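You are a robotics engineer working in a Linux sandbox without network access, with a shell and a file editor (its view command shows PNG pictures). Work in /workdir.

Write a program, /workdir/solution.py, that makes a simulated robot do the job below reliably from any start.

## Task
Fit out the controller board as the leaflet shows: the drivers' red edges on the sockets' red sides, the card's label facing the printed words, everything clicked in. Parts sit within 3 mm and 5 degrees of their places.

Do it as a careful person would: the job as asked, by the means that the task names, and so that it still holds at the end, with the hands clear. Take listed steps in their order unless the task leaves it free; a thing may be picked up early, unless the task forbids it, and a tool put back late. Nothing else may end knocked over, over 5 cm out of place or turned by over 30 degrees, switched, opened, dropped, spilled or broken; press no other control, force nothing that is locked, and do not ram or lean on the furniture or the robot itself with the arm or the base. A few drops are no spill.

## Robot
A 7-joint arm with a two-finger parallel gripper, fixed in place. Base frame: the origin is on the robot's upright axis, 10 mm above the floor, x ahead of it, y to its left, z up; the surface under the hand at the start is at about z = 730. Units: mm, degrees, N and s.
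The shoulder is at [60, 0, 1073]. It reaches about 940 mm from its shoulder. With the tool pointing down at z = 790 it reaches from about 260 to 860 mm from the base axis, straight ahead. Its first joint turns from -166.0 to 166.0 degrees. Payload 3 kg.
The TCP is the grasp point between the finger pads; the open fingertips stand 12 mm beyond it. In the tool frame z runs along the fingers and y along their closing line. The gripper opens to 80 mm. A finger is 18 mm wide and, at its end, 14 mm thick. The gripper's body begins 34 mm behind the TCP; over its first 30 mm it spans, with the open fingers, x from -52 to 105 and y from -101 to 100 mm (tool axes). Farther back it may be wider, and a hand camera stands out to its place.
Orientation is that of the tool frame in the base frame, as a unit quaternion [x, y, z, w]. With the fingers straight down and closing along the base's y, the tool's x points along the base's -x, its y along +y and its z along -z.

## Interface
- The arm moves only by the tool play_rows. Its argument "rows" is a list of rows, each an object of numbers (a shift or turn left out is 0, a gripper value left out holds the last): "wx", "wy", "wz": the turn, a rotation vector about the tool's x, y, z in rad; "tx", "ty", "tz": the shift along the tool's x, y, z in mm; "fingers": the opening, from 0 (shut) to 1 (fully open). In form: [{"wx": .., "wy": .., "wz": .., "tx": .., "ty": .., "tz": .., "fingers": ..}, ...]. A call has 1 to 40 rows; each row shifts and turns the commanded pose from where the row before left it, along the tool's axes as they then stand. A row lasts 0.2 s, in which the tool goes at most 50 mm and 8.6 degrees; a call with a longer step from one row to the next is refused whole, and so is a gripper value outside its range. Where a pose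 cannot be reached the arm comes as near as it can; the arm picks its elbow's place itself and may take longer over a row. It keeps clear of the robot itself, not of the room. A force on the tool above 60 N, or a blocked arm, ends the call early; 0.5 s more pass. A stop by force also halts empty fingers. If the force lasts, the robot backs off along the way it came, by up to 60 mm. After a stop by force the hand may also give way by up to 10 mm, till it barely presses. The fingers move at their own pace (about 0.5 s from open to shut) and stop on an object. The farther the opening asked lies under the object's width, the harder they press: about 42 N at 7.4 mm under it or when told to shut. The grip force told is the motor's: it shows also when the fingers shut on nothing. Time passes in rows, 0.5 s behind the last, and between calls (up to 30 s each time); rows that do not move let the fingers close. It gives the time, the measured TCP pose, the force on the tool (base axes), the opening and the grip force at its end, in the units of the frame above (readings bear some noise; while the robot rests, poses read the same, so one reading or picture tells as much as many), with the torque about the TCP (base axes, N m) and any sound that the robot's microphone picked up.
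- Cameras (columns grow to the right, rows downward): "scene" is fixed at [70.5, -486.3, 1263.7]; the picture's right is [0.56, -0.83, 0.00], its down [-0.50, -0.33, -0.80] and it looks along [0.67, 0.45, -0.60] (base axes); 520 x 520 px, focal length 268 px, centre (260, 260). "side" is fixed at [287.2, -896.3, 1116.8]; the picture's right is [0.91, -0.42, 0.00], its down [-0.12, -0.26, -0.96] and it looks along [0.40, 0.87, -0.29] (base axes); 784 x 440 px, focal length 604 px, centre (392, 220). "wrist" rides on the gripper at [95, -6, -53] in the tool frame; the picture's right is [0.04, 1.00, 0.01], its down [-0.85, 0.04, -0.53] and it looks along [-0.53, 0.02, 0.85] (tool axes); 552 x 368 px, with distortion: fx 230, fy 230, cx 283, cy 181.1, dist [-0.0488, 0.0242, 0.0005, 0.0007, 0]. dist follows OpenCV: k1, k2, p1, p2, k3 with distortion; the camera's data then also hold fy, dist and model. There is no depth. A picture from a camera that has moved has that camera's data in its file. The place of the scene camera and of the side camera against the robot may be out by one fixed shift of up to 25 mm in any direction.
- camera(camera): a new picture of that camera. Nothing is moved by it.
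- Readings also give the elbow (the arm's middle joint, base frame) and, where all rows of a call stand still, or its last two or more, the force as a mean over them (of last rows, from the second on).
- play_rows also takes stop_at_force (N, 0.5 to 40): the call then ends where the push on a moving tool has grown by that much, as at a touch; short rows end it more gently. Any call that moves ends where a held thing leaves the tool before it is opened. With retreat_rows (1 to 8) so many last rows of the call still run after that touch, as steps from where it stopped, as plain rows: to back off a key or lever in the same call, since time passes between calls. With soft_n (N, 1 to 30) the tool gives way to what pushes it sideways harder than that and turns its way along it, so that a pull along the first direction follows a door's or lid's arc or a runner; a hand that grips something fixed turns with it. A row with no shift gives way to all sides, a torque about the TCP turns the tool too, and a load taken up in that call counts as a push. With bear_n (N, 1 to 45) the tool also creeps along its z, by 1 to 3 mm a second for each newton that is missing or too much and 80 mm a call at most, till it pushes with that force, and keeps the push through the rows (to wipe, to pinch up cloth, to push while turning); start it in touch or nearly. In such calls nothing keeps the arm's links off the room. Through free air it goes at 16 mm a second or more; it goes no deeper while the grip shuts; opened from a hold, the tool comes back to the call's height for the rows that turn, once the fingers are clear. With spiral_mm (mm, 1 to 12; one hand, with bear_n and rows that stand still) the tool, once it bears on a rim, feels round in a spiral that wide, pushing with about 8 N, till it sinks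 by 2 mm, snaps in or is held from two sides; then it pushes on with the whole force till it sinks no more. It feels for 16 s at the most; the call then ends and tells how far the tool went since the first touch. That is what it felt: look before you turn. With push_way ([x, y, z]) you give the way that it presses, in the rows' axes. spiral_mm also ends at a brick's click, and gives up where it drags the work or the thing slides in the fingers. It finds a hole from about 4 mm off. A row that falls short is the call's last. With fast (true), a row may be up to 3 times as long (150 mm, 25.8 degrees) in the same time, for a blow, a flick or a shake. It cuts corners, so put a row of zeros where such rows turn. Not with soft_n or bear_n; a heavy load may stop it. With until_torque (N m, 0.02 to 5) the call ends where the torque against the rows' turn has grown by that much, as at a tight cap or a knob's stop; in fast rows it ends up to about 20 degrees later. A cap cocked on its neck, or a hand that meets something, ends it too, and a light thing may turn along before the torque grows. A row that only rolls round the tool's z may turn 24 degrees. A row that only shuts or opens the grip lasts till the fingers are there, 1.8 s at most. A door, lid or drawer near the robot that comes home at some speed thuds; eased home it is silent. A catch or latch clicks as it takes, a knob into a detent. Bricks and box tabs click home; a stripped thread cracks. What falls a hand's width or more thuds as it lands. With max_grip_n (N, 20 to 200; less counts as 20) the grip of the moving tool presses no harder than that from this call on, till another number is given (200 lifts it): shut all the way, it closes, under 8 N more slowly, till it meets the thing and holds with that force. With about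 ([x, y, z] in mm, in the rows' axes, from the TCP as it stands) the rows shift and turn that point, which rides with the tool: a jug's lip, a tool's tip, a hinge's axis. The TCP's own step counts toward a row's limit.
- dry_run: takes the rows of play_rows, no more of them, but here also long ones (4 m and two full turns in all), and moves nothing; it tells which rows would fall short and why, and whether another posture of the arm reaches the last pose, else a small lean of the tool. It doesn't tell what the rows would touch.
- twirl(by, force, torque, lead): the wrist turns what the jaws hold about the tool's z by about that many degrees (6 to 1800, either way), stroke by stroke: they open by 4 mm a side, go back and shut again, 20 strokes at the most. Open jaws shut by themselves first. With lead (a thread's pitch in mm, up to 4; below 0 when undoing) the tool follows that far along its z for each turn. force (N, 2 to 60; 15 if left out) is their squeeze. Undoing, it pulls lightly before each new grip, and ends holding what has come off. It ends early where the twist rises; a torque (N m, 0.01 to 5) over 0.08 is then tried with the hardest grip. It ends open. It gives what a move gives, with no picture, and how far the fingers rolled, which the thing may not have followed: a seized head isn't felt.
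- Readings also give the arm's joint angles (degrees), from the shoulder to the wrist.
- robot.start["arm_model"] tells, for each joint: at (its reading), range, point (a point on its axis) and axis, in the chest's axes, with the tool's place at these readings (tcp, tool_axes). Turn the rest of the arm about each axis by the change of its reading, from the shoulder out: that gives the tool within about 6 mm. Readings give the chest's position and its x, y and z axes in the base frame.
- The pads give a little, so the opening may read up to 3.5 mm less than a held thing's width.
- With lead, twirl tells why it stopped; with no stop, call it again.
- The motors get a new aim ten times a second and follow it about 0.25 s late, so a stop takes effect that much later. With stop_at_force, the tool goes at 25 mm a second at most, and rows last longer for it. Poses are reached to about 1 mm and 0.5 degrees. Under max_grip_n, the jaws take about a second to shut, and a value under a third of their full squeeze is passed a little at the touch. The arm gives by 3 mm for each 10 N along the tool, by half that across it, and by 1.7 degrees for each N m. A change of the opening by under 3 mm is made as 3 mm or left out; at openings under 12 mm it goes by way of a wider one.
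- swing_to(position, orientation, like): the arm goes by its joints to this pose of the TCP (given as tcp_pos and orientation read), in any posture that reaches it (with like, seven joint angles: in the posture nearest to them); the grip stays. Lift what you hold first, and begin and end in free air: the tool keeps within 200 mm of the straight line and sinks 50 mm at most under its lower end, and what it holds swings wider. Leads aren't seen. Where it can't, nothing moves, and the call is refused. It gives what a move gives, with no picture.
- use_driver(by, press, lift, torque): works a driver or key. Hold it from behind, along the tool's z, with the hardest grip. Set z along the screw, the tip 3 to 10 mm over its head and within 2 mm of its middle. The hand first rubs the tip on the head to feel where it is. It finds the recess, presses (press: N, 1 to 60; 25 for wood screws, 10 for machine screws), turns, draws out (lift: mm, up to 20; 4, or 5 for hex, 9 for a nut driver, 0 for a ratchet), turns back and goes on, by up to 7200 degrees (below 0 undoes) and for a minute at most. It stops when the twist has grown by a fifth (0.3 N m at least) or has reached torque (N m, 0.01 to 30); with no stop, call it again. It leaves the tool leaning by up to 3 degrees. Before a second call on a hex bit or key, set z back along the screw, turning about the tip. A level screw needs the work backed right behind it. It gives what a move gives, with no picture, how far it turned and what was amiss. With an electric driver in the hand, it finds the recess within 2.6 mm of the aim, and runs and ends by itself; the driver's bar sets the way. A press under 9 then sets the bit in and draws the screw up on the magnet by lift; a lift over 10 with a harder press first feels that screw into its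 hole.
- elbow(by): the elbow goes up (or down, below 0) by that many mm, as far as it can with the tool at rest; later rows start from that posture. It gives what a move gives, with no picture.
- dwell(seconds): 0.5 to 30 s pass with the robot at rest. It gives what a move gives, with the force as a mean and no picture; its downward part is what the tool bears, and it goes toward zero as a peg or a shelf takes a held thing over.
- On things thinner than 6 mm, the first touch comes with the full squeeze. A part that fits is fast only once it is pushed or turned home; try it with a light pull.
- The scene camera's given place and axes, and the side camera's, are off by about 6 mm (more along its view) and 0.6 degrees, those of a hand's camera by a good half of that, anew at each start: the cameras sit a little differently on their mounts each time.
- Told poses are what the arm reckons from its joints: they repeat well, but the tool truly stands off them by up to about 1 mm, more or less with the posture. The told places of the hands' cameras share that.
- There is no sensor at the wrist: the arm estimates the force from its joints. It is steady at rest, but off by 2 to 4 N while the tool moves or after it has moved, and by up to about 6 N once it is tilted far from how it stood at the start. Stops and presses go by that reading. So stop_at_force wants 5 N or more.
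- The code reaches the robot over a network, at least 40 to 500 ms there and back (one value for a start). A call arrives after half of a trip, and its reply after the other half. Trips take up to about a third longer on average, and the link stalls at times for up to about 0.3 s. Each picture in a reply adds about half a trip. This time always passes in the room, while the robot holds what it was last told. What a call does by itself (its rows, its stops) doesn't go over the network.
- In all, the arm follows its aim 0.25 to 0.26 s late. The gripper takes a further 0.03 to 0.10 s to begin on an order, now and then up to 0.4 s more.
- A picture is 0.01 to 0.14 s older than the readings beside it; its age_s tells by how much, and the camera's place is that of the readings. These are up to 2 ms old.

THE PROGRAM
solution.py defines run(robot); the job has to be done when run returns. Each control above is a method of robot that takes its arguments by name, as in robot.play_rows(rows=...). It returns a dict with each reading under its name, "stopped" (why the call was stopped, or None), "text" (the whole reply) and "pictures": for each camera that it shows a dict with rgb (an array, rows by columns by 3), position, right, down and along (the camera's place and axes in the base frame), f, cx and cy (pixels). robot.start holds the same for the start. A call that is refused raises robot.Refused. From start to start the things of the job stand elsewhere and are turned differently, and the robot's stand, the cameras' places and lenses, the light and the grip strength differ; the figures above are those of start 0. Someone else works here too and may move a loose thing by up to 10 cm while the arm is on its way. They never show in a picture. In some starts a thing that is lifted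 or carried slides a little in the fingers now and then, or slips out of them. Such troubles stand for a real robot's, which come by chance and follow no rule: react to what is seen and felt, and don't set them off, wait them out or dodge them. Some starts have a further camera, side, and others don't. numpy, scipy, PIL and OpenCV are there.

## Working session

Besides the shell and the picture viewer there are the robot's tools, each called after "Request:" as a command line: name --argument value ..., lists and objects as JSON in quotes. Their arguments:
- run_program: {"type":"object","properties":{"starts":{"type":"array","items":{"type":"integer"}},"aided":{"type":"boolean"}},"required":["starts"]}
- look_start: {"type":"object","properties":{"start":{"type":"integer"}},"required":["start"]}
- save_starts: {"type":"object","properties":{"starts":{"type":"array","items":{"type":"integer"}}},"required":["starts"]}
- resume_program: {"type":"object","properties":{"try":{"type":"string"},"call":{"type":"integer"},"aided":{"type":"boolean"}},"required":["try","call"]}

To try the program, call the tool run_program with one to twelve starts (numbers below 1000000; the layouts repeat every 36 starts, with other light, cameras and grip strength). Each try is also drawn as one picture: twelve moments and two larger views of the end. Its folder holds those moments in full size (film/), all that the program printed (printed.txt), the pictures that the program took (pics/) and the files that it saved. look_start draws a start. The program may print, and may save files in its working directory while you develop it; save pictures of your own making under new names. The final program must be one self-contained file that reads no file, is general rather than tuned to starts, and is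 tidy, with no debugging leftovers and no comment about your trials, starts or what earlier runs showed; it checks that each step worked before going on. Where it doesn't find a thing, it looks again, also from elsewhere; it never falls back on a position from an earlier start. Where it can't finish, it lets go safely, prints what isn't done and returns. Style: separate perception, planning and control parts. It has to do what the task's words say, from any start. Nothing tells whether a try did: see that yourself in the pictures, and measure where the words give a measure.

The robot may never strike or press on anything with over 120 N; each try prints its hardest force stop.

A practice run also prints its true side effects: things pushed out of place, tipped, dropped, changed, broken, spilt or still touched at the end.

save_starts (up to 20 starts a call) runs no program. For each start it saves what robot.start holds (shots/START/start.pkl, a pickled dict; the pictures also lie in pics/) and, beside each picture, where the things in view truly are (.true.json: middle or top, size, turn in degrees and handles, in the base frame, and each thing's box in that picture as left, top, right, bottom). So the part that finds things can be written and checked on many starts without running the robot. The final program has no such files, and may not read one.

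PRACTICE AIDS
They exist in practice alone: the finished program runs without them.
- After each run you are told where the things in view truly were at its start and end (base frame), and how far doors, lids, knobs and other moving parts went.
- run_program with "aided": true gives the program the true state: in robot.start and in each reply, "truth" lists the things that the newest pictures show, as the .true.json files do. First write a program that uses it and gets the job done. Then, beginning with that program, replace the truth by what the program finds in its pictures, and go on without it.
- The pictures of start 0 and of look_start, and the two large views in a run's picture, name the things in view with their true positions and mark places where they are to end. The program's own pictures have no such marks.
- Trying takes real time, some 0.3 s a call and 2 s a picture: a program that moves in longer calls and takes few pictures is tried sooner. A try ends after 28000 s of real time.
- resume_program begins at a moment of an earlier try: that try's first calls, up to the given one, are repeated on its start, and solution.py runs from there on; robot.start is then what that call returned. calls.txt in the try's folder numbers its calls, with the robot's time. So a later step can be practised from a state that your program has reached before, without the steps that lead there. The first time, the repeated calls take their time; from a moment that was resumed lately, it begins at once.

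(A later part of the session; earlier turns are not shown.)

View /tmp/ends52.png

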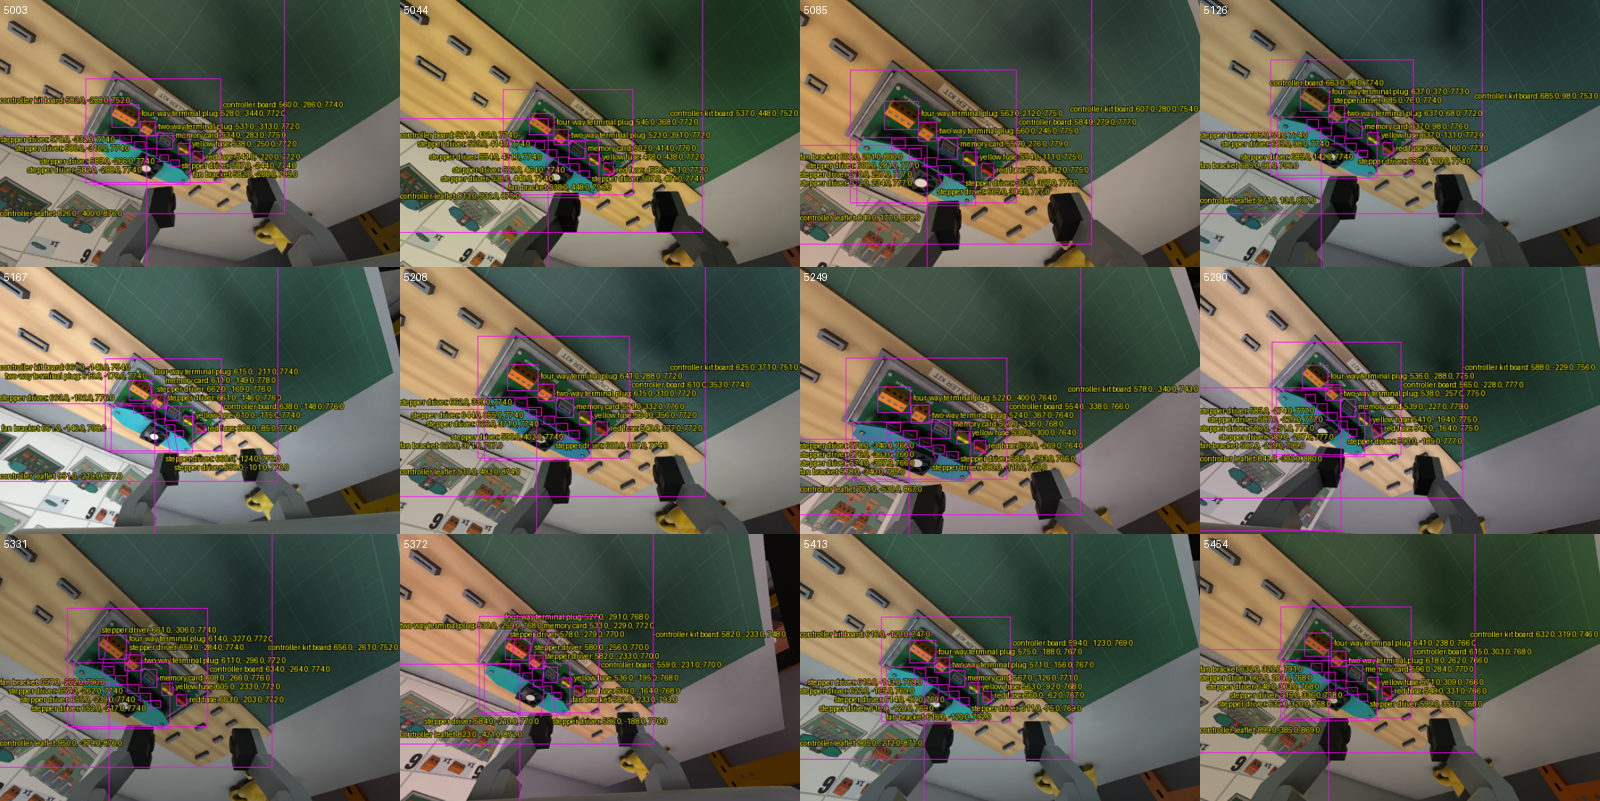

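Request:
run_program --starts '[5495,5536,5577,5618,5659,5700,5741,5782,5823,5864,5905,5946]'

```text
start 5495: the program ran to its end; ended at 1520 s after 1057 calls; force stops 0; side effects: none; picture: runs/053_start5495/film.png
truly, at the start (base frame, mm): stepper driver middle [603.0, 40.0, 750.0], turned 119.0 degrees; stepper driver middle [575.0, -53.0, 754.0], turned -102.0 degrees; stepper driver middle [683.0, 80.0, 741.0], turned -134.0 degrees; stepper driver middle [609.0, -100.0, 750.0], turned 83.0 degrees; stepper driver middle [698.0, -316.0, 750.0], turned 40.0 degrees; red fuse middle [501.0, -156.0, 737.0], turned 6.0 degrees; yellow fuse middle [487.0, -351.0, 737.0], turned 150.0 degrees; memory card middle [522.0, -466.0, 758.0], turned 90.0 degrees; two-way terminal plug middle [652.0, -407.0, 749.0], turned 175.0 degrees; four-way terminal plug middle [628.0, -441.0, 749.0], turned -101.0 degrees; fan bracket middle [691.0, -41.0, 759.0], turned -93.0 degrees; controller board middle [602.0, -226.0, 765.0], turned -93.0 degrees; controller kit board middle [625.0, -227.0, 744.0], turned -93.0 degrees; yellow towel middle [705.0, 263.0, 759.0], its own corners [[741.0, 362.0, 743.0], [636.0, 287.0, 735.0], [673.0, 144.0, 737.0], [757.0, 308.0, 750.0]], 20% lying open
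truly, at the end (base frame, mm): stepper driver middle [628.0, -253.0, 765.0], turned -92.0 degrees; stepper driver middle [629.0, -230.0, 765.0], turned -93.0 degrees; stepper driver middle [627.0, -276.0, 765.0], turned -92.0 degrees; stepper driver middle [630.0, -208.0, 765.0], turned -92.0 degrees; stepper driver middle [632.0, -185.0, 765.0], turned -92.0 degrees; red fuse middle [583.0, -164.0, 764.0], turned 87.0 degrees; yellow fuse middle [582.0, -194.0, 764.0], turned -93.0 degrees; memory card middle [580.0, -228.0, 767.0], turned -93.0 degrees; two-way terminal plug middle [579.0, -259.0, 764.0], turned 87.0 degrees; four-way terminal plug middle [577.0, -291.0, 764.0], turned -93.0 degrees; fan bracket middle [629.0, -230.0, 788.0], turned 87.0 degrees; controller board middle [607.0, -229.0, 765.0], turned -93.0 degrees; controller kit board middle [629.0, -230.0, 744.0], turned -93.0 degrees; controller leaflet middle [916.0, -349.0, 867.0], turned -96.0 degrees
the four-way plug: the part did not go into its seat; trying again.
All parts are clicked in.

start 5536: the program ran to its end; ended at 1344 s after 928 calls; force stops 0; side effects: none; picture: runs/053_start5536/film.png
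truly, at the start (base frame, mm): stepper driver middle [390.0, 477.0, 751.0], turned 156.0 degrees; stepper driver middle [439.0, 528.0, 751.0], turned -35.0 degrees; stepper driver middle [392.0, 379.0, 745.0], turned -158.0 degrees; stepper driver middle [595.0, 512.0, 747.0], turned -160.0 degrees; stepper driver middle [564.0, 572.0, 747.0], turned 113.0 degrees; red fuse middle [819.0, 129.0, 747.0], turned -128.0 degrees; yellow fuse middle [788.0, 107.0, 747.0], turned -77.0 degrees; memory card middle [745.0, 76.0, 760.0], turned 133.0 degrees; two-way terminal plug middle [718.0, 299.0, 751.0], turned -17.0 degrees; four-way terminal plug middle [648.0, 167.0, 751.0], turned -102.0 degrees; fan bracket middle [520.0, 502.0, 761.0], turned 111.0 degrees
truly, at the end (base frame, mm): stepper driver middle [608.0, 333.0, 767.0], turned -47.0 degrees; stepper driver middle [640.0, 300.0, 767.0], turned -47.0 degrees; stepper driver middle [592.0, 350.0, 767.0], turned -47.0 degrees; stepper driver middle [624.0, 316.0, 767.0], turned -47.0 degrees; stepper driver middle [656.0, 283.0, 767.0], turned -47.0 degrees; red fuse middle [542.0, 330.0, 765.0], turned 133.0 degrees; yellow fuse middle [564.0, 307.0, 765.0], turned 133.0 degrees; memory card middle [587.0, 282.0, 769.0], turned -47.0 degrees; two-way terminal plug middle [608.0, 260.0, 765.0], turned 133.0 degrees; four-way terminal plug middle [631.0, 236.0, 765.0], turned 133.0 degrees; fan bracket middle [624.0, 316.0, 790.0], turned 133.0 degrees; controller board middle [607.0, 301.0, 767.0], turned -47.0 degrees; controller kit board middle [623.0, 316.0, 745.0], turned -47.0 degrees; controller leaflet middle [858.0, 485.0, 869.0], turned -52.0 degrees
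All parts are clicked in.

start 5577: the program ran to its end; ended at 1851 s after 953 calls; force stops 0; side effects: none; picture: runs/053_start5577/film.png
truly, at the start (base frame, mm): stepper driver middle [481.0, -183.0, 754.0], turned 58.0 degrees; stepper driver middle [565.0, 40.0, 753.0], turned 60.0 degrees; stepper driver middle [460.0, -93.0, 753.0], turned -170.0 degrees; stepper driver middle [739.0, -87.0, 750.0], turned -23.0 degrees; stepper driver middle [715.0, -248.0, 754.0], turned 9.0 degrees; red fuse middle [500.0, -506.0, 750.0], turned -97.0 degrees; yellow fuse middle [631.0, -508.0, 754.0], turned 69.0 degrees; memory card middle [524.0, -524.0, 767.0], turned 87.0 degrees; two-way terminal plug middle [700.0, -483.0, 758.0], turned -158.0 degrees; four-way terminal plug middle [522.0, -393.0, 758.0], turned 55.0 degrees; fan bracket middle [659.0, -59.0, 768.0], turned -85.0 degrees; controller board middle [575.0, -266.0, 774.0], turned -87.0 degrees; yellow towel middle [625.0, 232.0, 769.0], its own corners [[650.0, 333.0, 752.0], [554.0, 247.0, 745.0], [606.0, 109.0, 746.0], [672.0, 282.0, 759.0]], 20% lying open; controller kit board middle [597.0, -264.0, 753.0], turned -87.0 degrees
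truly, at the end (base frame, mm): stepper driver middle [597.0, -221.0, 774.0], turned -87.0 degrees; stepper driver middle [601.0, -288.0, 774.0], turned -87.0 degrees; stepper driver middle [598.0, -244.0, 774.0], turned -86.0 degrees; stepper driver middle [602.0, -311.0, 774.0], turned -87.0 degrees; stepper driver middle [600.0, -266.0, 774.0], turned -87.0 degrees; red fuse middle [547.0, -205.0, 772.0], turned 93.0 degrees; yellow fuse middle [549.0, -235.0, 772.0], turned 93.0 degrees; memory card middle [551.0, -269.0, 776.0], turned -87.0 degrees; two-way terminal plug middle [553.0, -299.0, 772.0], turned 93.0 degrees; four-way terminal plug middle [554.0, -330.0, 772.0], turned 93.0 degrees; fan bracket middle [600.0, -266.0, 796.0], turned -87.0 degrees; controller board middle [577.0, -267.0, 774.0], turned -87.0 degrees; controller kit board middle [599.0, -265.0, 753.0], turned -87.0 degrees; controller leaflet middle [883.0, -390.0, 876.0], turned -81.0 degrees
driver 4: the part slipped out; trying again.
All parts are clicked in.

start 5618: the program ran to its end; ended at 1484 s after 872 calls; force stops 0; side effects: none; picture: runs/053_start5618/film.png
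truly, at the start (base frame, mm): stepper driver middle [363.0, 541.0, 760.0], turned -29.0 degrees; stepper driver middle [338.0, 482.0, 760.0], turned -162.0 degrees; stepper driver middle [390.0, 465.0, 760.0], turned 61.0 degrees; stepper driver middle [576.0, 558.0, 756.0], turned 34.0 degrees; stepper driver middle [607.0, 509.0, 760.0], turned -157.0 degrees; red fuse middle [841.0, 219.0, 747.0], turned -52.0 degrees; yellow fuse middle [776.0, 210.0, 755.0], turned -149.0 degrees; memory card middle [734.0, 200.0, 768.0], turned 157.0 degrees; two-way terminal plug middle [747.0, 351.0, 759.0], turned -128.0 degrees; four-way terminal plug middle [835.0, 289.0, 759.0], turned 144.0 degrees; fan bracket middle [485.0, 558.0, 769.0], turned -40.0 degrees; yellow towel middle [252.0, 752.0, 769.0], its own corners [[195.0, 840.0, 753.0], [192.0, 711.0, 745.0], [328.0, 654.0, 747.0], [248.0, 821.0, 760.0]], 20% lying open
truly, at the end (base frame, mm): stepper driver middle [613.0, 379.0, 776.0], turned -40.0 degrees; stepper driver middle [578.0, 408.0, 776.0], turned -40.0 degrees; stepper driver middle [561.0, 423.0, 776.0], turned -40.0 degrees; stepper driver middle [630.0, 364.0, 776.0], turned -40.0 degrees; stepper driver middle [596.0, 393.0, 776.0], turned -40.0 degrees; red fuse middle [515.0, 397.0, 774.0], turned 140.0 degrees; yellow fuse middle [538.0, 378.0, 774.0], turned 140.0 degrees; memory card middle [564.0, 356.0, 777.0], turned -40.0 degrees; two-way terminal plug middle [587.0, 336.0, 774.0], turned 140.0 degrees; four-way terminal plug middle [612.0, 315.0, 774.0], turned -40.0 degrees; fan bracket middle [596.0, 393.0, 798.0], turned -40.0 degrees; controller board middle [581.0, 376.0, 775.0], turned -40.0 degrees; controller kit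 board middle [595.0, 393.0, 754.0], turned -40.0 degrees; controller leaflet middle [840.0, 550.0, 877.0], turned -35.0 degrees
the red fuse: the fingers did not close on the part as planned; trying again.
All parts are clicked in.

start 5659: the program ran to its end; ended at 2085 s after 1281 calls; force stops 1, the hardest at 60 N; side effects: none; picture: runs/053_start5659/film.png
truly, at the start (base frame, mm): stepper driver middle [367.0, 574.0, 747.0], turned -105.0 degrees; stepper driver middle [548.0, 670.0, 744.0], turned 128.0 degrees; stepper driver middle [390.0, 496.0, 750.0], turned 31.0 degrees; stepper driver middle [465.0, 532.0, 750.0], turned -86.0 degrees; stepper driver middle [508.0, 490.0, 750.0], turned 174.0 degrees; red fuse middle [683.0, 184.0, 745.0], turned 127.0 degrees; yellow fuse middle [782.0, 193.0, 745.0], turned 126.0 degrees; memory card middle [719.0, 182.0, 758.0], turned 132.0 degrees; two-way terminal plug middle [691.0, 417.0, 749.0], turned 106.0 degrees; four-way terminal plug middle [735.0, 219.0, 749.0], turned 121.0 degrees; fan bracket middle [506.0, 569.0, 759.0], turned 136.0 degrees; controller board middle [587.0, 378.0, 765.0], turned -44.0 degrees; controller kit board middle [603.0, 394.0, 743.0], turned -44.0 degrees
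truly, at the end (base frame, mm): stepper driver middle [622.0, 384.0, 766.0], turned -44.0 degrees; stepper driver middle [639.0, 368.0, 766.0], turned -44.0 degrees; stepper driver middle [589.0, 415.0, 766.0], turned -44.0 degrees; stepper driver middle [606.0, 399.0, 766.0], turned -44.0 degrees; stepper driver middle [573.0, 431.0, 766.0], turned -44.0 degrees; red fuse middle [525.0, 409.0, 764.0], turned 136.0 degrees; yellow fuse middle [546.0, 388.0, 764.0], turned -44.0 degrees; memory card middle [571.0, 364.0, 767.0], turned -44.0 degrees; two-way terminal plug middle [593.0, 342.0, 764.0], turned -44.0 degrees; four-way terminal plug middle [617.0, 320.0, 764.0], turned -45.0 degrees; fan bracket middle [606.0, 399.0, 788.0], turned -44.0 degrees; controller board middle [590.0, 383.0, 765.0], turned -44.0 degrees; controller kit board middle [605.0, 399.0, 743.0], turned -44.0 degrees; controller leaflet middle [885.0, 507.0, 867.0], turned -48.0 degrees
driver 4: the part slipped out; trying again.
the yellow fuse: the part did not go into its holder; trying again.
the yellow fuse: the part slipped out; trying again.
the fan: the part slipped out; trying again.
All parts are clicked in.

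start 5700: the program ran to its end; ended at 1371 s after 910 calls; force stops 1, the hardest at 82 N; side effects: none; picture: runs/053_start5700/film.png
truly, at the start (base frame, mm): stepper driver middle [465.0, 438.0, 761.0], turned 146.0 degrees; stepper driver middle [410.0, 411.0, 761.0], turned 120.0 degrees; stepper driver middle [400.0, 480.0, 761.0], turned -152.0 degrees; stepper driver middle [647.0, 413.0, 761.0], turned 173.0 degrees; stepper driver middle [750.0, 299.0, 761.0], turned 39.0 degrees; red fuse middle [538.0, 275.0, 756.0], turned 21.0 degrees; yellow fuse middle [698.0, 185.0, 756.0], turned 121.0 degrees; memory card middle [776.0, 98.0, 770.0], turned 142.0 degrees; two-way terminal plug middle [789.0, 307.0, 760.0], turned -94.0 degrees; four-way terminal plug middle [818.0, 74.0, 760.0], turned -112.0 degrees; fan bracket middle [548.0, 499.0, 771.0], turned -46.0 degrees; controller board middle [627.0, 298.0, 777.0], turned -46.0 degrees; controller kit board middle [644.0, 315.0, 754.0], turned -46.0 degrees
truly, at the end (base frame, mm): stepper driver middle [646.0, 316.0, 777.0], turned -46.0 degrees; stepper driver middle [629.0, 333.0, 777.0], turned -46.0 degrees; stepper driver middle [679.0, 282.0, 777.0], turned -46.0 degrees; stepper driver middle [663.0, 299.0, 777.0], turned -46.0 degrees; stepper driver middle [613.0, 350.0, 777.0], turned -45.0 degrees; red fuse middle [562.0, 328.0, 775.0], turned 134.0 degrees; yellow fuse middle [584.0, 305.0, 775.0], turned 134.0 degrees; memory card middle [609.0, 280.0, 779.0], turned -46.0 degrees; two-way terminal plug middle [631.0, 257.0, 775.0], turned -45.0 degrees; four-way terminal plug middle [655.0, 233.0, 775.0], turned 134.0 degrees; fan bracket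 middle [646.0, 316.0, 800.0], turned -46.0 degrees; controller board middle [629.0, 299.0, 777.0], turned -46.0 degrees; controller kit board middle [646.0, 316.0, 754.0], turned -46.0 degrees; controller leaflet middle [958.0, 322.0, 877.0], turned -45.0 degrees
All parts are clicked in.

start 5741: the program ran to its end; ended at 1755 s after 1173 calls; force stops 1, the hardest at 60 N; side effects: none; picture: runs/053_start5741/film.png
truly, at the start (base frame, mm): stepper driver middle [580.0, 178.0, 748.0], turned 74.0 degrees; stepper driver middle [503.0, 94.0, 750.0], turned 165.0 degrees; stepper driver middle [491.0, 17.0, 748.0], turned -112.0 degrees; stepper driver middle [715.0, -186.0, 756.0], turned 63.0 degrees; stepper driver middle [719.0, -300.0, 756.0], turned 124.0 degrees; red fuse middle [569.0, -383.0, 752.0], turned -30.0 degrees; yellow fuse middle [645.0, -428.0, 752.0], turned 54.0 degrees; memory card middle [594.0, -379.0, 765.0], turned 81.0 degrees; two-way terminal plug middle [769.0, -247.0, 750.0], turned -87.0 degrees; four-way terminal plug middle [554.0, -294.0, 756.0], turned -21.0 degrees; fan bracket middle [688.0, 54.0, 766.0], turned -86.0 degrees; controller board middle [622.0, -146.0, 772.0], turned -86.0 degrees; controller kit board middle [645.0, -144.0, 750.0], turned -86.0 degrees
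truly, at the end (base frame, mm): stepper driver middle [651.0, -191.0, 772.0], turned -85.0 degrees; stepper driver middle [649.0, -168.0, 772.0], turned -85.0 degrees; stepper driver middle [647.0, -145.0, 772.0], turned -85.0 degrees; stepper driver middle [645.0, -122.0, 772.0], turned -85.0 degrees; stepper driver middle [643.0, -99.0, 772.0], turned -85.0 degrees; red fuse middle [591.0, -84.0, 770.0], turned 95.0 degrees; yellow fuse middle [594.0, -114.0, 770.0], turned 95.0 degrees; memory card middle [596.0, -149.0, 774.0], turned -85.0 degrees; two-way terminal plug middle [599.0, -180.0, 770.0], turned 95.0 degrees; four-way terminal plug middle [602.0, -213.0, 770.0], turned -85.0 degrees; fan bracket middle [647.0, -145.0, 795.0], turned -85.0 degrees; controller board middle [624.0, -147.0, 772.0], turned -85.0 degrees; controller kit board middle [647.0, -145.0, 750.0], turned -85.0 degrees; controller leaflet middle [921.0, -252.0, 873.0], turned -89.0 degrees
driver 1: the part slipped out; trying again.
the card: the part slipped out; trying again.
the four-way plug: the part slipped out; trying again.
All parts are clicked in.

start 5782: the program ran to its end; ended at 1478 s after 996 calls; force stops 1, the hardest at 80 N; side effects: none; picture: runs/053_start5782/film.png
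truly, at the start (base frame, mm): stepper driver middle [635.0, 58.0, 747.0], turned 30.0 degrees; stepper driver middle [515.0, 45.0, 747.0], turned 121.0 degrees; stepper driver middle [589.0, 81.0, 747.0], turned 149.0 degrees; stepper driver middle [739.0, -60.0, 742.0], turned 151.0 degrees; stepper driver middle [687.0, -133.0, 747.0], turned 16.0 degrees; red fuse middle [550.0, -308.0, 742.0], turned 87.0 degrees; yellow fuse middle [677.0, -433.0, 742.0], turned 52.0 degrees; memory card middle [540.0, -445.0, 755.0], turned 81.0 degrees; two-way terminal plug middle [678.0, -264.0, 746.0], turned 111.0 degrees; four-way terminal plug middle [576.0, -360.0, 746.0], turned 33.0 degrees; fan bracket middle [688.0, 33.0, 756.0], turned 72.0 degrees; controller board middle [594.0, -181.0, 763.0], turned -90.0 degrees; controller kit board middle [618.0, -181.0, 740.0], turned -90.0 degrees; yellow towel middle [673.0, 312.0, 755.0], its own corners [[703.0, 413.0, 739.0], [603.0, 332.0, 731.0], [647.0, 191.0, 733.0], [722.0, 360.0, 746.0]], 20% lying open
truly, at the end (base frame, mm): stepper driver middle [624.0, -231.0, 763.0], turned -89.0 degrees; stepper driver middle [623.0, -160.0, 763.0], turned -89.0 degrees; stepper driver middle [623.0, -207.0, 763.0], turned -89.0 degrees; stepper driver middle [623.0, -184.0, 763.0], turned -89.0 degrees; stepper driver middle [622.0, -136.0, 763.0], turned -89.0 degrees; red fuse middle [570.0, -117.0, 761.0], turned 91.0 degrees; yellow fuse middle [571.0, -148.0, 761.0], turned 91.0 degrees; memory card middle [571.0, -184.0, 765.0], turned -89.0 degrees; two-way terminal plug middle [572.0, -216.0, 761.0], turned -89.0 degrees; four-way terminal plug middle [572.0, -250.0, 761.0], turned -89.0 degrees; fan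 bracket middle [623.0, -184.0, 786.0], turned 91.0 degrees; controller board middle [599.0, -184.0, 763.0], turned -89.0 degrees; controller kit board middle [623.0, -184.0, 740.0], turned -90.0 degrees; controller leaflet middle [879.0, -350.0, 863.0], turned -92.0 degrees
All parts are clicked in.

start 5823: the program ran to its end; ended at 1515 s after 1049 calls; force stops 1, the hardest at 60 N; side effects: none; picture: runs/053_start5823/film.png
truly, at the start (base frame, mm): stepper driver middle [595.0, -34.0, 758.0], turned 176.0 degrees; stepper driver middle [557.0, -44.0, 758.0], turned 56.0 degrees; stepper driver middle [484.0, -166.0, 754.0], turned 177.0 degrees; stepper driver middle [588.0, -122.0, 761.0], turned -91.0 degrees; stepper driver middle [596.0, -186.0, 763.0], turned 88.0 degrees; red fuse middle [668.0, -571.0, 754.0], turned 110.0 degrees; yellow fuse middle [520.0, -553.0, 754.0], turned -56.0 degrees; memory card middle [543.0, -564.0, 767.0], turned 76.0 degrees; two-way terminal plug middle [665.0, -445.0, 758.0], turned 115.0 degrees; four-way terminal plug middle [611.0, -612.0, 758.0], turned -56.0 degrees; fan bracket middle [649.0, -112.0, 768.0], turned 96.0 degrees; yellow towel middle [646.0, 171.0, 768.0], its own corners [[673.0, 272.0, 751.0], [575.0, 188.0, 744.0], [624.0, 49.0, 745.0], [694.0, 220.0, 758.0]], 20% lying open
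truly, at the end (base frame, mm): stepper driver middle [614.0, -372.0, 775.0], turned -88.0 degrees; stepper driver middle [613.0, -348.0, 775.0], turned -88.0 degrees; stepper driver middle [610.0, -278.0, 775.0], turned -88.0 degrees; stepper driver middle [612.0, -325.0, 775.0], turned -88.0 degrees; stepper driver middle [611.0, -301.0, 775.0], turned -88.0 degrees; red fuse middle [558.0, -261.0, 773.0], turned 92.0 degrees; yellow fuse middle [559.0, -292.0, 773.0], turned 92.0 degrees; memory card middle [561.0, -327.0, 777.0], turned -87.0 degrees; two-way terminal plug middle [562.0, -358.0, 773.0], turned -88.0 degrees; four-way terminal plug middle [564.0, -391.0, 773.0], turned 92.0 degrees; fan bracket middle [612.0, -325.0, 798.0], turned 93.0 degrees; controller board middle [588.0, -326.0, 774.0], turned -88.0 degrees; controller kit board middle [611.0, -325.0, 752.0], turned -88.0 degrees; controller leaflet middle [848.0, -513.0, 875.0], turned -91.0 degrees
the yellow fuse: the fingers did not close on the part as planned; trying again.
the four-way plug: the part slipped out; trying again.
All parts are clicked in.

start 5864: the program ran to its end; ended at 1380 s after 961 calls; force stops 0; side effects: none; picture: runs/053_start5864/film.png
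truly, at the start (base frame, mm): stepper driver middle [396.0, 560.0, 751.0], turned -117.0 degrees; stepper driver middle [431.0, 329.0, 743.0], turned 179.0 degrees; stepper driver middle [353.0, 583.0, 743.0], turned 128.0 degrees; stepper driver middle [582.0, 545.0, 743.0], turned -58.0 degrees; stepper driver middle [662.0, 386.0, 751.0], turned 175.0 degrees; red fuse middle [602.0, 242.0, 747.0], turned -118.0 degrees; yellow fuse middle [734.0, 184.0, 747.0], turned 71.0 degrees; memory card middle [698.0, 143.0, 760.0], turned 149.0 degrees; two-way terminal plug middle [691.0, 332.0, 751.0], turned 11.0 degrees; four-way terminal plug middle [609.0, 169.0, 742.0], turned 174.0 degrees; fan bracket middle [482.0, 557.0, 761.0], turned -46.0 degrees; controller board middle [555.0, 368.0, 767.0], turned -46.0 degrees; controller kit board middle [571.0, 383.0, 745.0], turned -46.0 degrees; yellow towel middle [270.0, 778.0, 761.0], its own corners [[223.0, 872.0, 744.0], [205.0, 744.0, 737.0], [335.0, 672.0, 739.0], [273.0, 847.0, 752.0]], 20% lying open
truly, at the end (base frame, mm): stepper driver middle [589.0, 368.0, 767.0], turned -46.0 degrees; stepper driver middle [542.0, 416.0, 767.0], turned -46.0 degrees; stepper driver middle [605.0, 352.0, 767.0], turned -46.0 degrees; stepper driver middle [574.0, 384.0, 767.0], turned -46.0 degrees; stepper driver middle [558.0, 400.0, 767.0], turned -46.0 degrees; red fuse middle [494.0, 396.0, 765.0], turned 134.0 degrees; yellow fuse middle [515.0, 375.0, 765.0], turned -46.0 degrees; memory card middle [539.0, 350.0, 769.0], turned -46.0 degrees; two-way terminal plug middle [559.0, 329.0, 765.0], turned 134.0 degrees; four-way terminal plug middle [581.0, 306.0, 765.0], turned -46.0 degrees; fan bracket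 middle [574.0, 384.0, 789.0], turned -46.0 degrees; controller board middle [557.0, 369.0, 767.0], turned -46.0 degrees; controller kit board middle [573.0, 384.0, 745.0], turned -46.0 degrees; controller leaflet middle [827.0, 494.0, 869.0], turned -47.0 degrees
All parts are clicked in.

start 5905: the program ran to its end; ended at 1423 s after 965 calls; force stops 0; side effects: none; picture: runs/053_start5905/film.png
truly, at the start (base frame, mm): stepper driver middle [639.0, 40.0, 744.0], turned -100.0 degrees; stepper driver middle [615.0, -62.0, 752.0], turned -16.0 degrees; stepper driver middle [679.0, 42.0, 746.0], turned 90.0 degrees; stepper driver middle [800.0, -156.0, 747.0], turned 36.0 degrees; stepper driver middle [727.0, -399.0, 752.0], turned -43.0 degrees; red fuse middle [644.0, -438.0, 748.0], turned 36.0 degrees; yellow fuse middle [610.0, -495.0, 748.0], turned 171.0 degrees; memory card middle [591.0, -524.0, 761.0], turned 71.0 degrees; two-way terminal plug middle [758.0, -458.0, 752.0], turned -101.0 degrees; four-way terminal plug middle [659.0, -524.0, 752.0], turned -30.0 degrees; fan bracket middle [732.0, -67.0, 761.0], turned 58.0 degrees
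truly, at the end (base frame, mm): stepper driver middle [684.0, -271.0, 768.0], turned -91.0 degrees; stepper driver middle [685.0, -225.0, 768.0], turned -91.0 degrees; stepper driver middle [683.0, -317.0, 768.0], turned -91.0 degrees; stepper driver middle [684.0, -294.0, 768.0], turned -91.0 degrees; stepper driver middle [685.0, -248.0, 768.0], turned -91.0 degrees; red fuse middle [635.0, -205.0, 766.0], turned 89.0 degrees; yellow fuse middle [635.0, -236.0, 766.0], turned 89.0 degrees; memory card middle [634.0, -270.0, 770.0], turned -91.0 degrees; two-way terminal plug middle [634.0, -301.0, 766.0], turned 89.0 degrees; four-way terminal plug middle [633.0, -334.0, 766.0], turned -91.0 degrees; fan bracket middle [684.0, -271.0, 791.0], turned 89.0 degrees; controller board middle [661.0, -271.0, 768.0], turned -91.0 degrees; controller kit board middle [684.0, -271.0, 746.0], turned -91.0 degrees; controller leaflet middle [917.0, -446.0, 869.0], turned -91.0 degrees
All parts are clicked in.

start 5946: the program ran to its end; ended at 1543 s after 981 calls; force stops 0; side effects: none; picture: runs/053_start5946/film.png
truly, at the start (base frame, mm): stepper driver middle [282.0, 458.0, 746.0], turned -101.0 degrees; stepper driver middle [293.0, 618.0, 755.0], turned -147.0 degrees; stepper driver middle [332.0, 569.0, 755.0], turned 52.0 degrees; stepper driver middle [522.0, 553.0, 755.0], turned 111.0 degrees; stepper driver middle [494.0, 636.0, 751.0], turned -17.0 degrees; red fuse middle [522.0, 327.0, 751.0], turned 73.0 degrees; yellow fuse middle [735.0, 392.0, 751.0], turned -61.0 degrees; memory card middle [622.0, 273.0, 764.0], turned 122.0 degrees; two-way terminal plug middle [384.0, 558.0, 755.0], turned 165.0 degrees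; four-way terminal plug middle [717.0, 300.0, 755.0], turned 145.0 degrees; fan bracket middle [372.0, 658.0, 765.0], turned 151.0 degrees; controller board middle [474.0, 454.0, 771.0], turned -39.0 degrees; controller kit board middle [489.0, 472.0, 749.0], turned -39.0 degrees
truly, at the end (base frame, mm): stepper driver middle [454.0, 502.0, 772.0], turned -39.0 degrees; stepper driver middle [509.0, 458.0, 772.0], turned -39.0 degrees; stepper driver middle [472.0, 488.0, 772.0], turned -39.0 degrees; stepper driver middle [490.0, 473.0, 772.0], turned -39.0 degrees; stepper driver middle [527.0, 443.0, 772.0], turned -39.0 degrees; red fuse middle [407.0, 475.0, 770.0], turned 141.0 degrees; yellow fuse middle [431.0, 456.0, 770.0], turned 141.0 degrees; memory card middle [458.0, 433.0, 773.0], turned -39.0 degrees; two-way terminal plug middle [482.0, 414.0, 769.0], turned -39.0 degrees; four-way terminal plug middle [508.0, 392.0, 769.0], turned -39.0 degrees; fan bracket middle [490.0, 473.0, 794.0], turned 141.0 degrees; controller board middle [475.0, 454.0, 771.0], turned -39.0 degrees; controller kit board middle [490.0, 473.0, 749.0], turned -39.0 degrees; controller leaflet middle [760.0, 567.0, 872.0], turned -43.0 degrees
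driver 4: the part slipped out; trying again.
the two-way plug: the part slipped out; trying again.
All parts are clicked in.
```

Request:
run_program --starts '[5987,6028,6069,6110,6151,6192,6233,6274,6315,6356,6397,6438]'

```text
start 5987: the simulator could not run this start; take another

start 6028: the simulator could not run this start; take another

start 6069: the simulator could not run this start; take another

start 6110: the simulator could not run this start; take another

start 6151: the simulator could not run this start; take another

start 6192: the simulator could not run this start; take another

start 6233: the simulator could not run this start; take another

start 6274: the simulator could not run this start; take another

start 6315: the simulator could not run this start; take another

start 6356: the simulator could not run this start; take another

start 6397: the simulator could not run this start; take another

start 6438: the simulator could not run this start; take another
```

```bash
cd /workdir; df -h /workdir /tmp; du -sh runs shots pics 2>/dev/null; free -m; ls runs | tail -14; cmp solution.py dev/final_v5.py.txt && echo same
```

```text
Filesystem      Size  Used Avail Use% Mounted on
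/dev/vda        252G   16G   66G  20% /
/dev/vda        252G   16G   66G  20% /
15G	runs
141M	shots
4.0K	pics
               total        used        free      shared  buff/cache   available
Mem:            3984         427        3151          13         701        3557
Swap:              0           0           0
053_start5905
053_start5946
054_start5987
054_start6028
054_start6069
054_start6110
054_start6151
054_start6192
054_start6233
054_start6274
054_start6315
054_start6356
054_start6397
054_start6438
same
```

```bash
cd /workdir && for d in runs/054_*; do echo $d $(ls $d | tr '\n' ' ') $(ls $d/pics 2>/dev/null | wc -l); done; ls -la --time-style=full-iso runs/054_start5987 runs/053_start5946 | head -30
```

```text
runs/054_start5987 pics printed.txt solution.py 160
runs/054_start6028 pics printed.txt solution.py 164
runs/054_start6069 pics printed.txt solution.py 166
runs/054_start6110 pics printed.txt solution.py 164
runs/054_start6151 pics printed.txt solution.py 150
runs/054_start6192 pics printed.txt solution.py 182
runs/054_start6233 pics printed.txt solution.py 162
runs/054_start6274 pics printed.txt solution.py 164
runs/054_start6315 pics printed.txt solution.py 150
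runs/054_start6356 pics printed.txt solution.py 156
runs/054_start6397 pics printed.txt solution.py 170
runs/054_start6438 pics printed.txt solution.py 174
runs/053_start5946:
total 1276
drwxr-xr-x   4 agent agent    4096 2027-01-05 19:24:48.796536347 +0000 .
drwxr-xr-x 258 agent agent   12288 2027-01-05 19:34:33.960554440 +0000 ..
-rw-r--r--   1 agent agent   21283 1970-01-01 00:00:00.000000000 +0000 calls.txt
drwxr-xr-x   2 agent agent    4096 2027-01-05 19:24:48.705967624 +0000 film
-rw-r--r--   1 agent agent 1122517 1970-01-01 00:00:00.000000000 +0000 film.png
drwxr-xr-x   2 agent agent   12288 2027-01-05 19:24:20.152349751 +0000 pics
-rw-r--r--   1 agent agent     126 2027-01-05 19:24:22.084535521 +0000 printed.txt
-rw-r--r--   1 agent agent  118287 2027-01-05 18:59:08.077270186 +0000 solution.py

runs/054_start5987:
total 164
drwxr-xr-x   4 agent agent   4096 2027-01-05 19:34:29.656554307 +0000 .
drwxr-xr-x 258 agent agent  12288 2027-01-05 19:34:33.960554440 +0000 ..
drwxr-xr-x   2 agent agent  20480 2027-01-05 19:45:23.518064896 +0000 .link
drwxr-xr-x   2 agent agent   4096 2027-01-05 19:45:17.991916497 +0000 pics
-rw-r--r--   1 agent agent     46 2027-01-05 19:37:58.750473089 +0000 printed.txt
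-rw-r--r--   1 agent agent 118287 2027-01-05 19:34:29.296554296 +0000 solution.py
```

```bash
cd /workdir && for d in runs/054_*; do echo "$d | last picture $(ls -t --time-style=+%T -l $d/pics | sed -n 2p | awk '{print $6}') | $(cat $d/printed.txt | tr '\n' '|' | cut -c1-300)"; done; dmesg 2>/dev/null | grep -i -E "oom|killed" | tail -5; ps -eo pid,user,rss,etime,cmd --sort=-rss | head -6 | cut -c1-160
```

```text
runs/054_start5987 | last picture 00:00:00 | driver 1: the part slipped out; trying again.|
runs/054_start6028 | last picture 00:00:00 | 
runs/054_start6069 | last picture 00:00:00 | 
runs/054_start6110 | last picture 00:00:00 | driver 4: the part slipped out; trying again.|
runs/054_start6151 | last picture 00:00:00 | driver 1: the part slipped out; trying again.|
runs/054_start6192 | last picture 00:00:00 | driver 3: the part slipped out; trying again.|
runs/054_start6233 | last picture 00:00:00 | 
runs/054_start6274 | last picture 00:00:00 | driver 3: the part slipped out; trying again.|driver 3: the part slipped out; trying again.|
runs/054_start6315 | last picture 00:00:00 | 
runs/054_start6356 | last picture 00:00:00 | 
runs/054_start6397 | last picture 00:00:00 | driver 3: the part slipped out; trying again.|
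runs/054_start6438 | last picture 00:00:00 | driver 2: the part slipped out; trying again.|
  PID USER       RSS     ELAPSED CMD
    1 root     15220    23:17:46 /process_api --firecracker-init --addr 0.0.0.0:2024 --max-ws-buffer-size 32768 --block-local-connections --log-vsock-port 5002 
 7871 agent     4176       00:00 ps -eo pid,user,rss,etime,cmd --sort=-rss
  451 agent     3804    23:17:37 bash /dev/fd/3
 7769 agent     3540       00:00 bash /dev/fd/3
```

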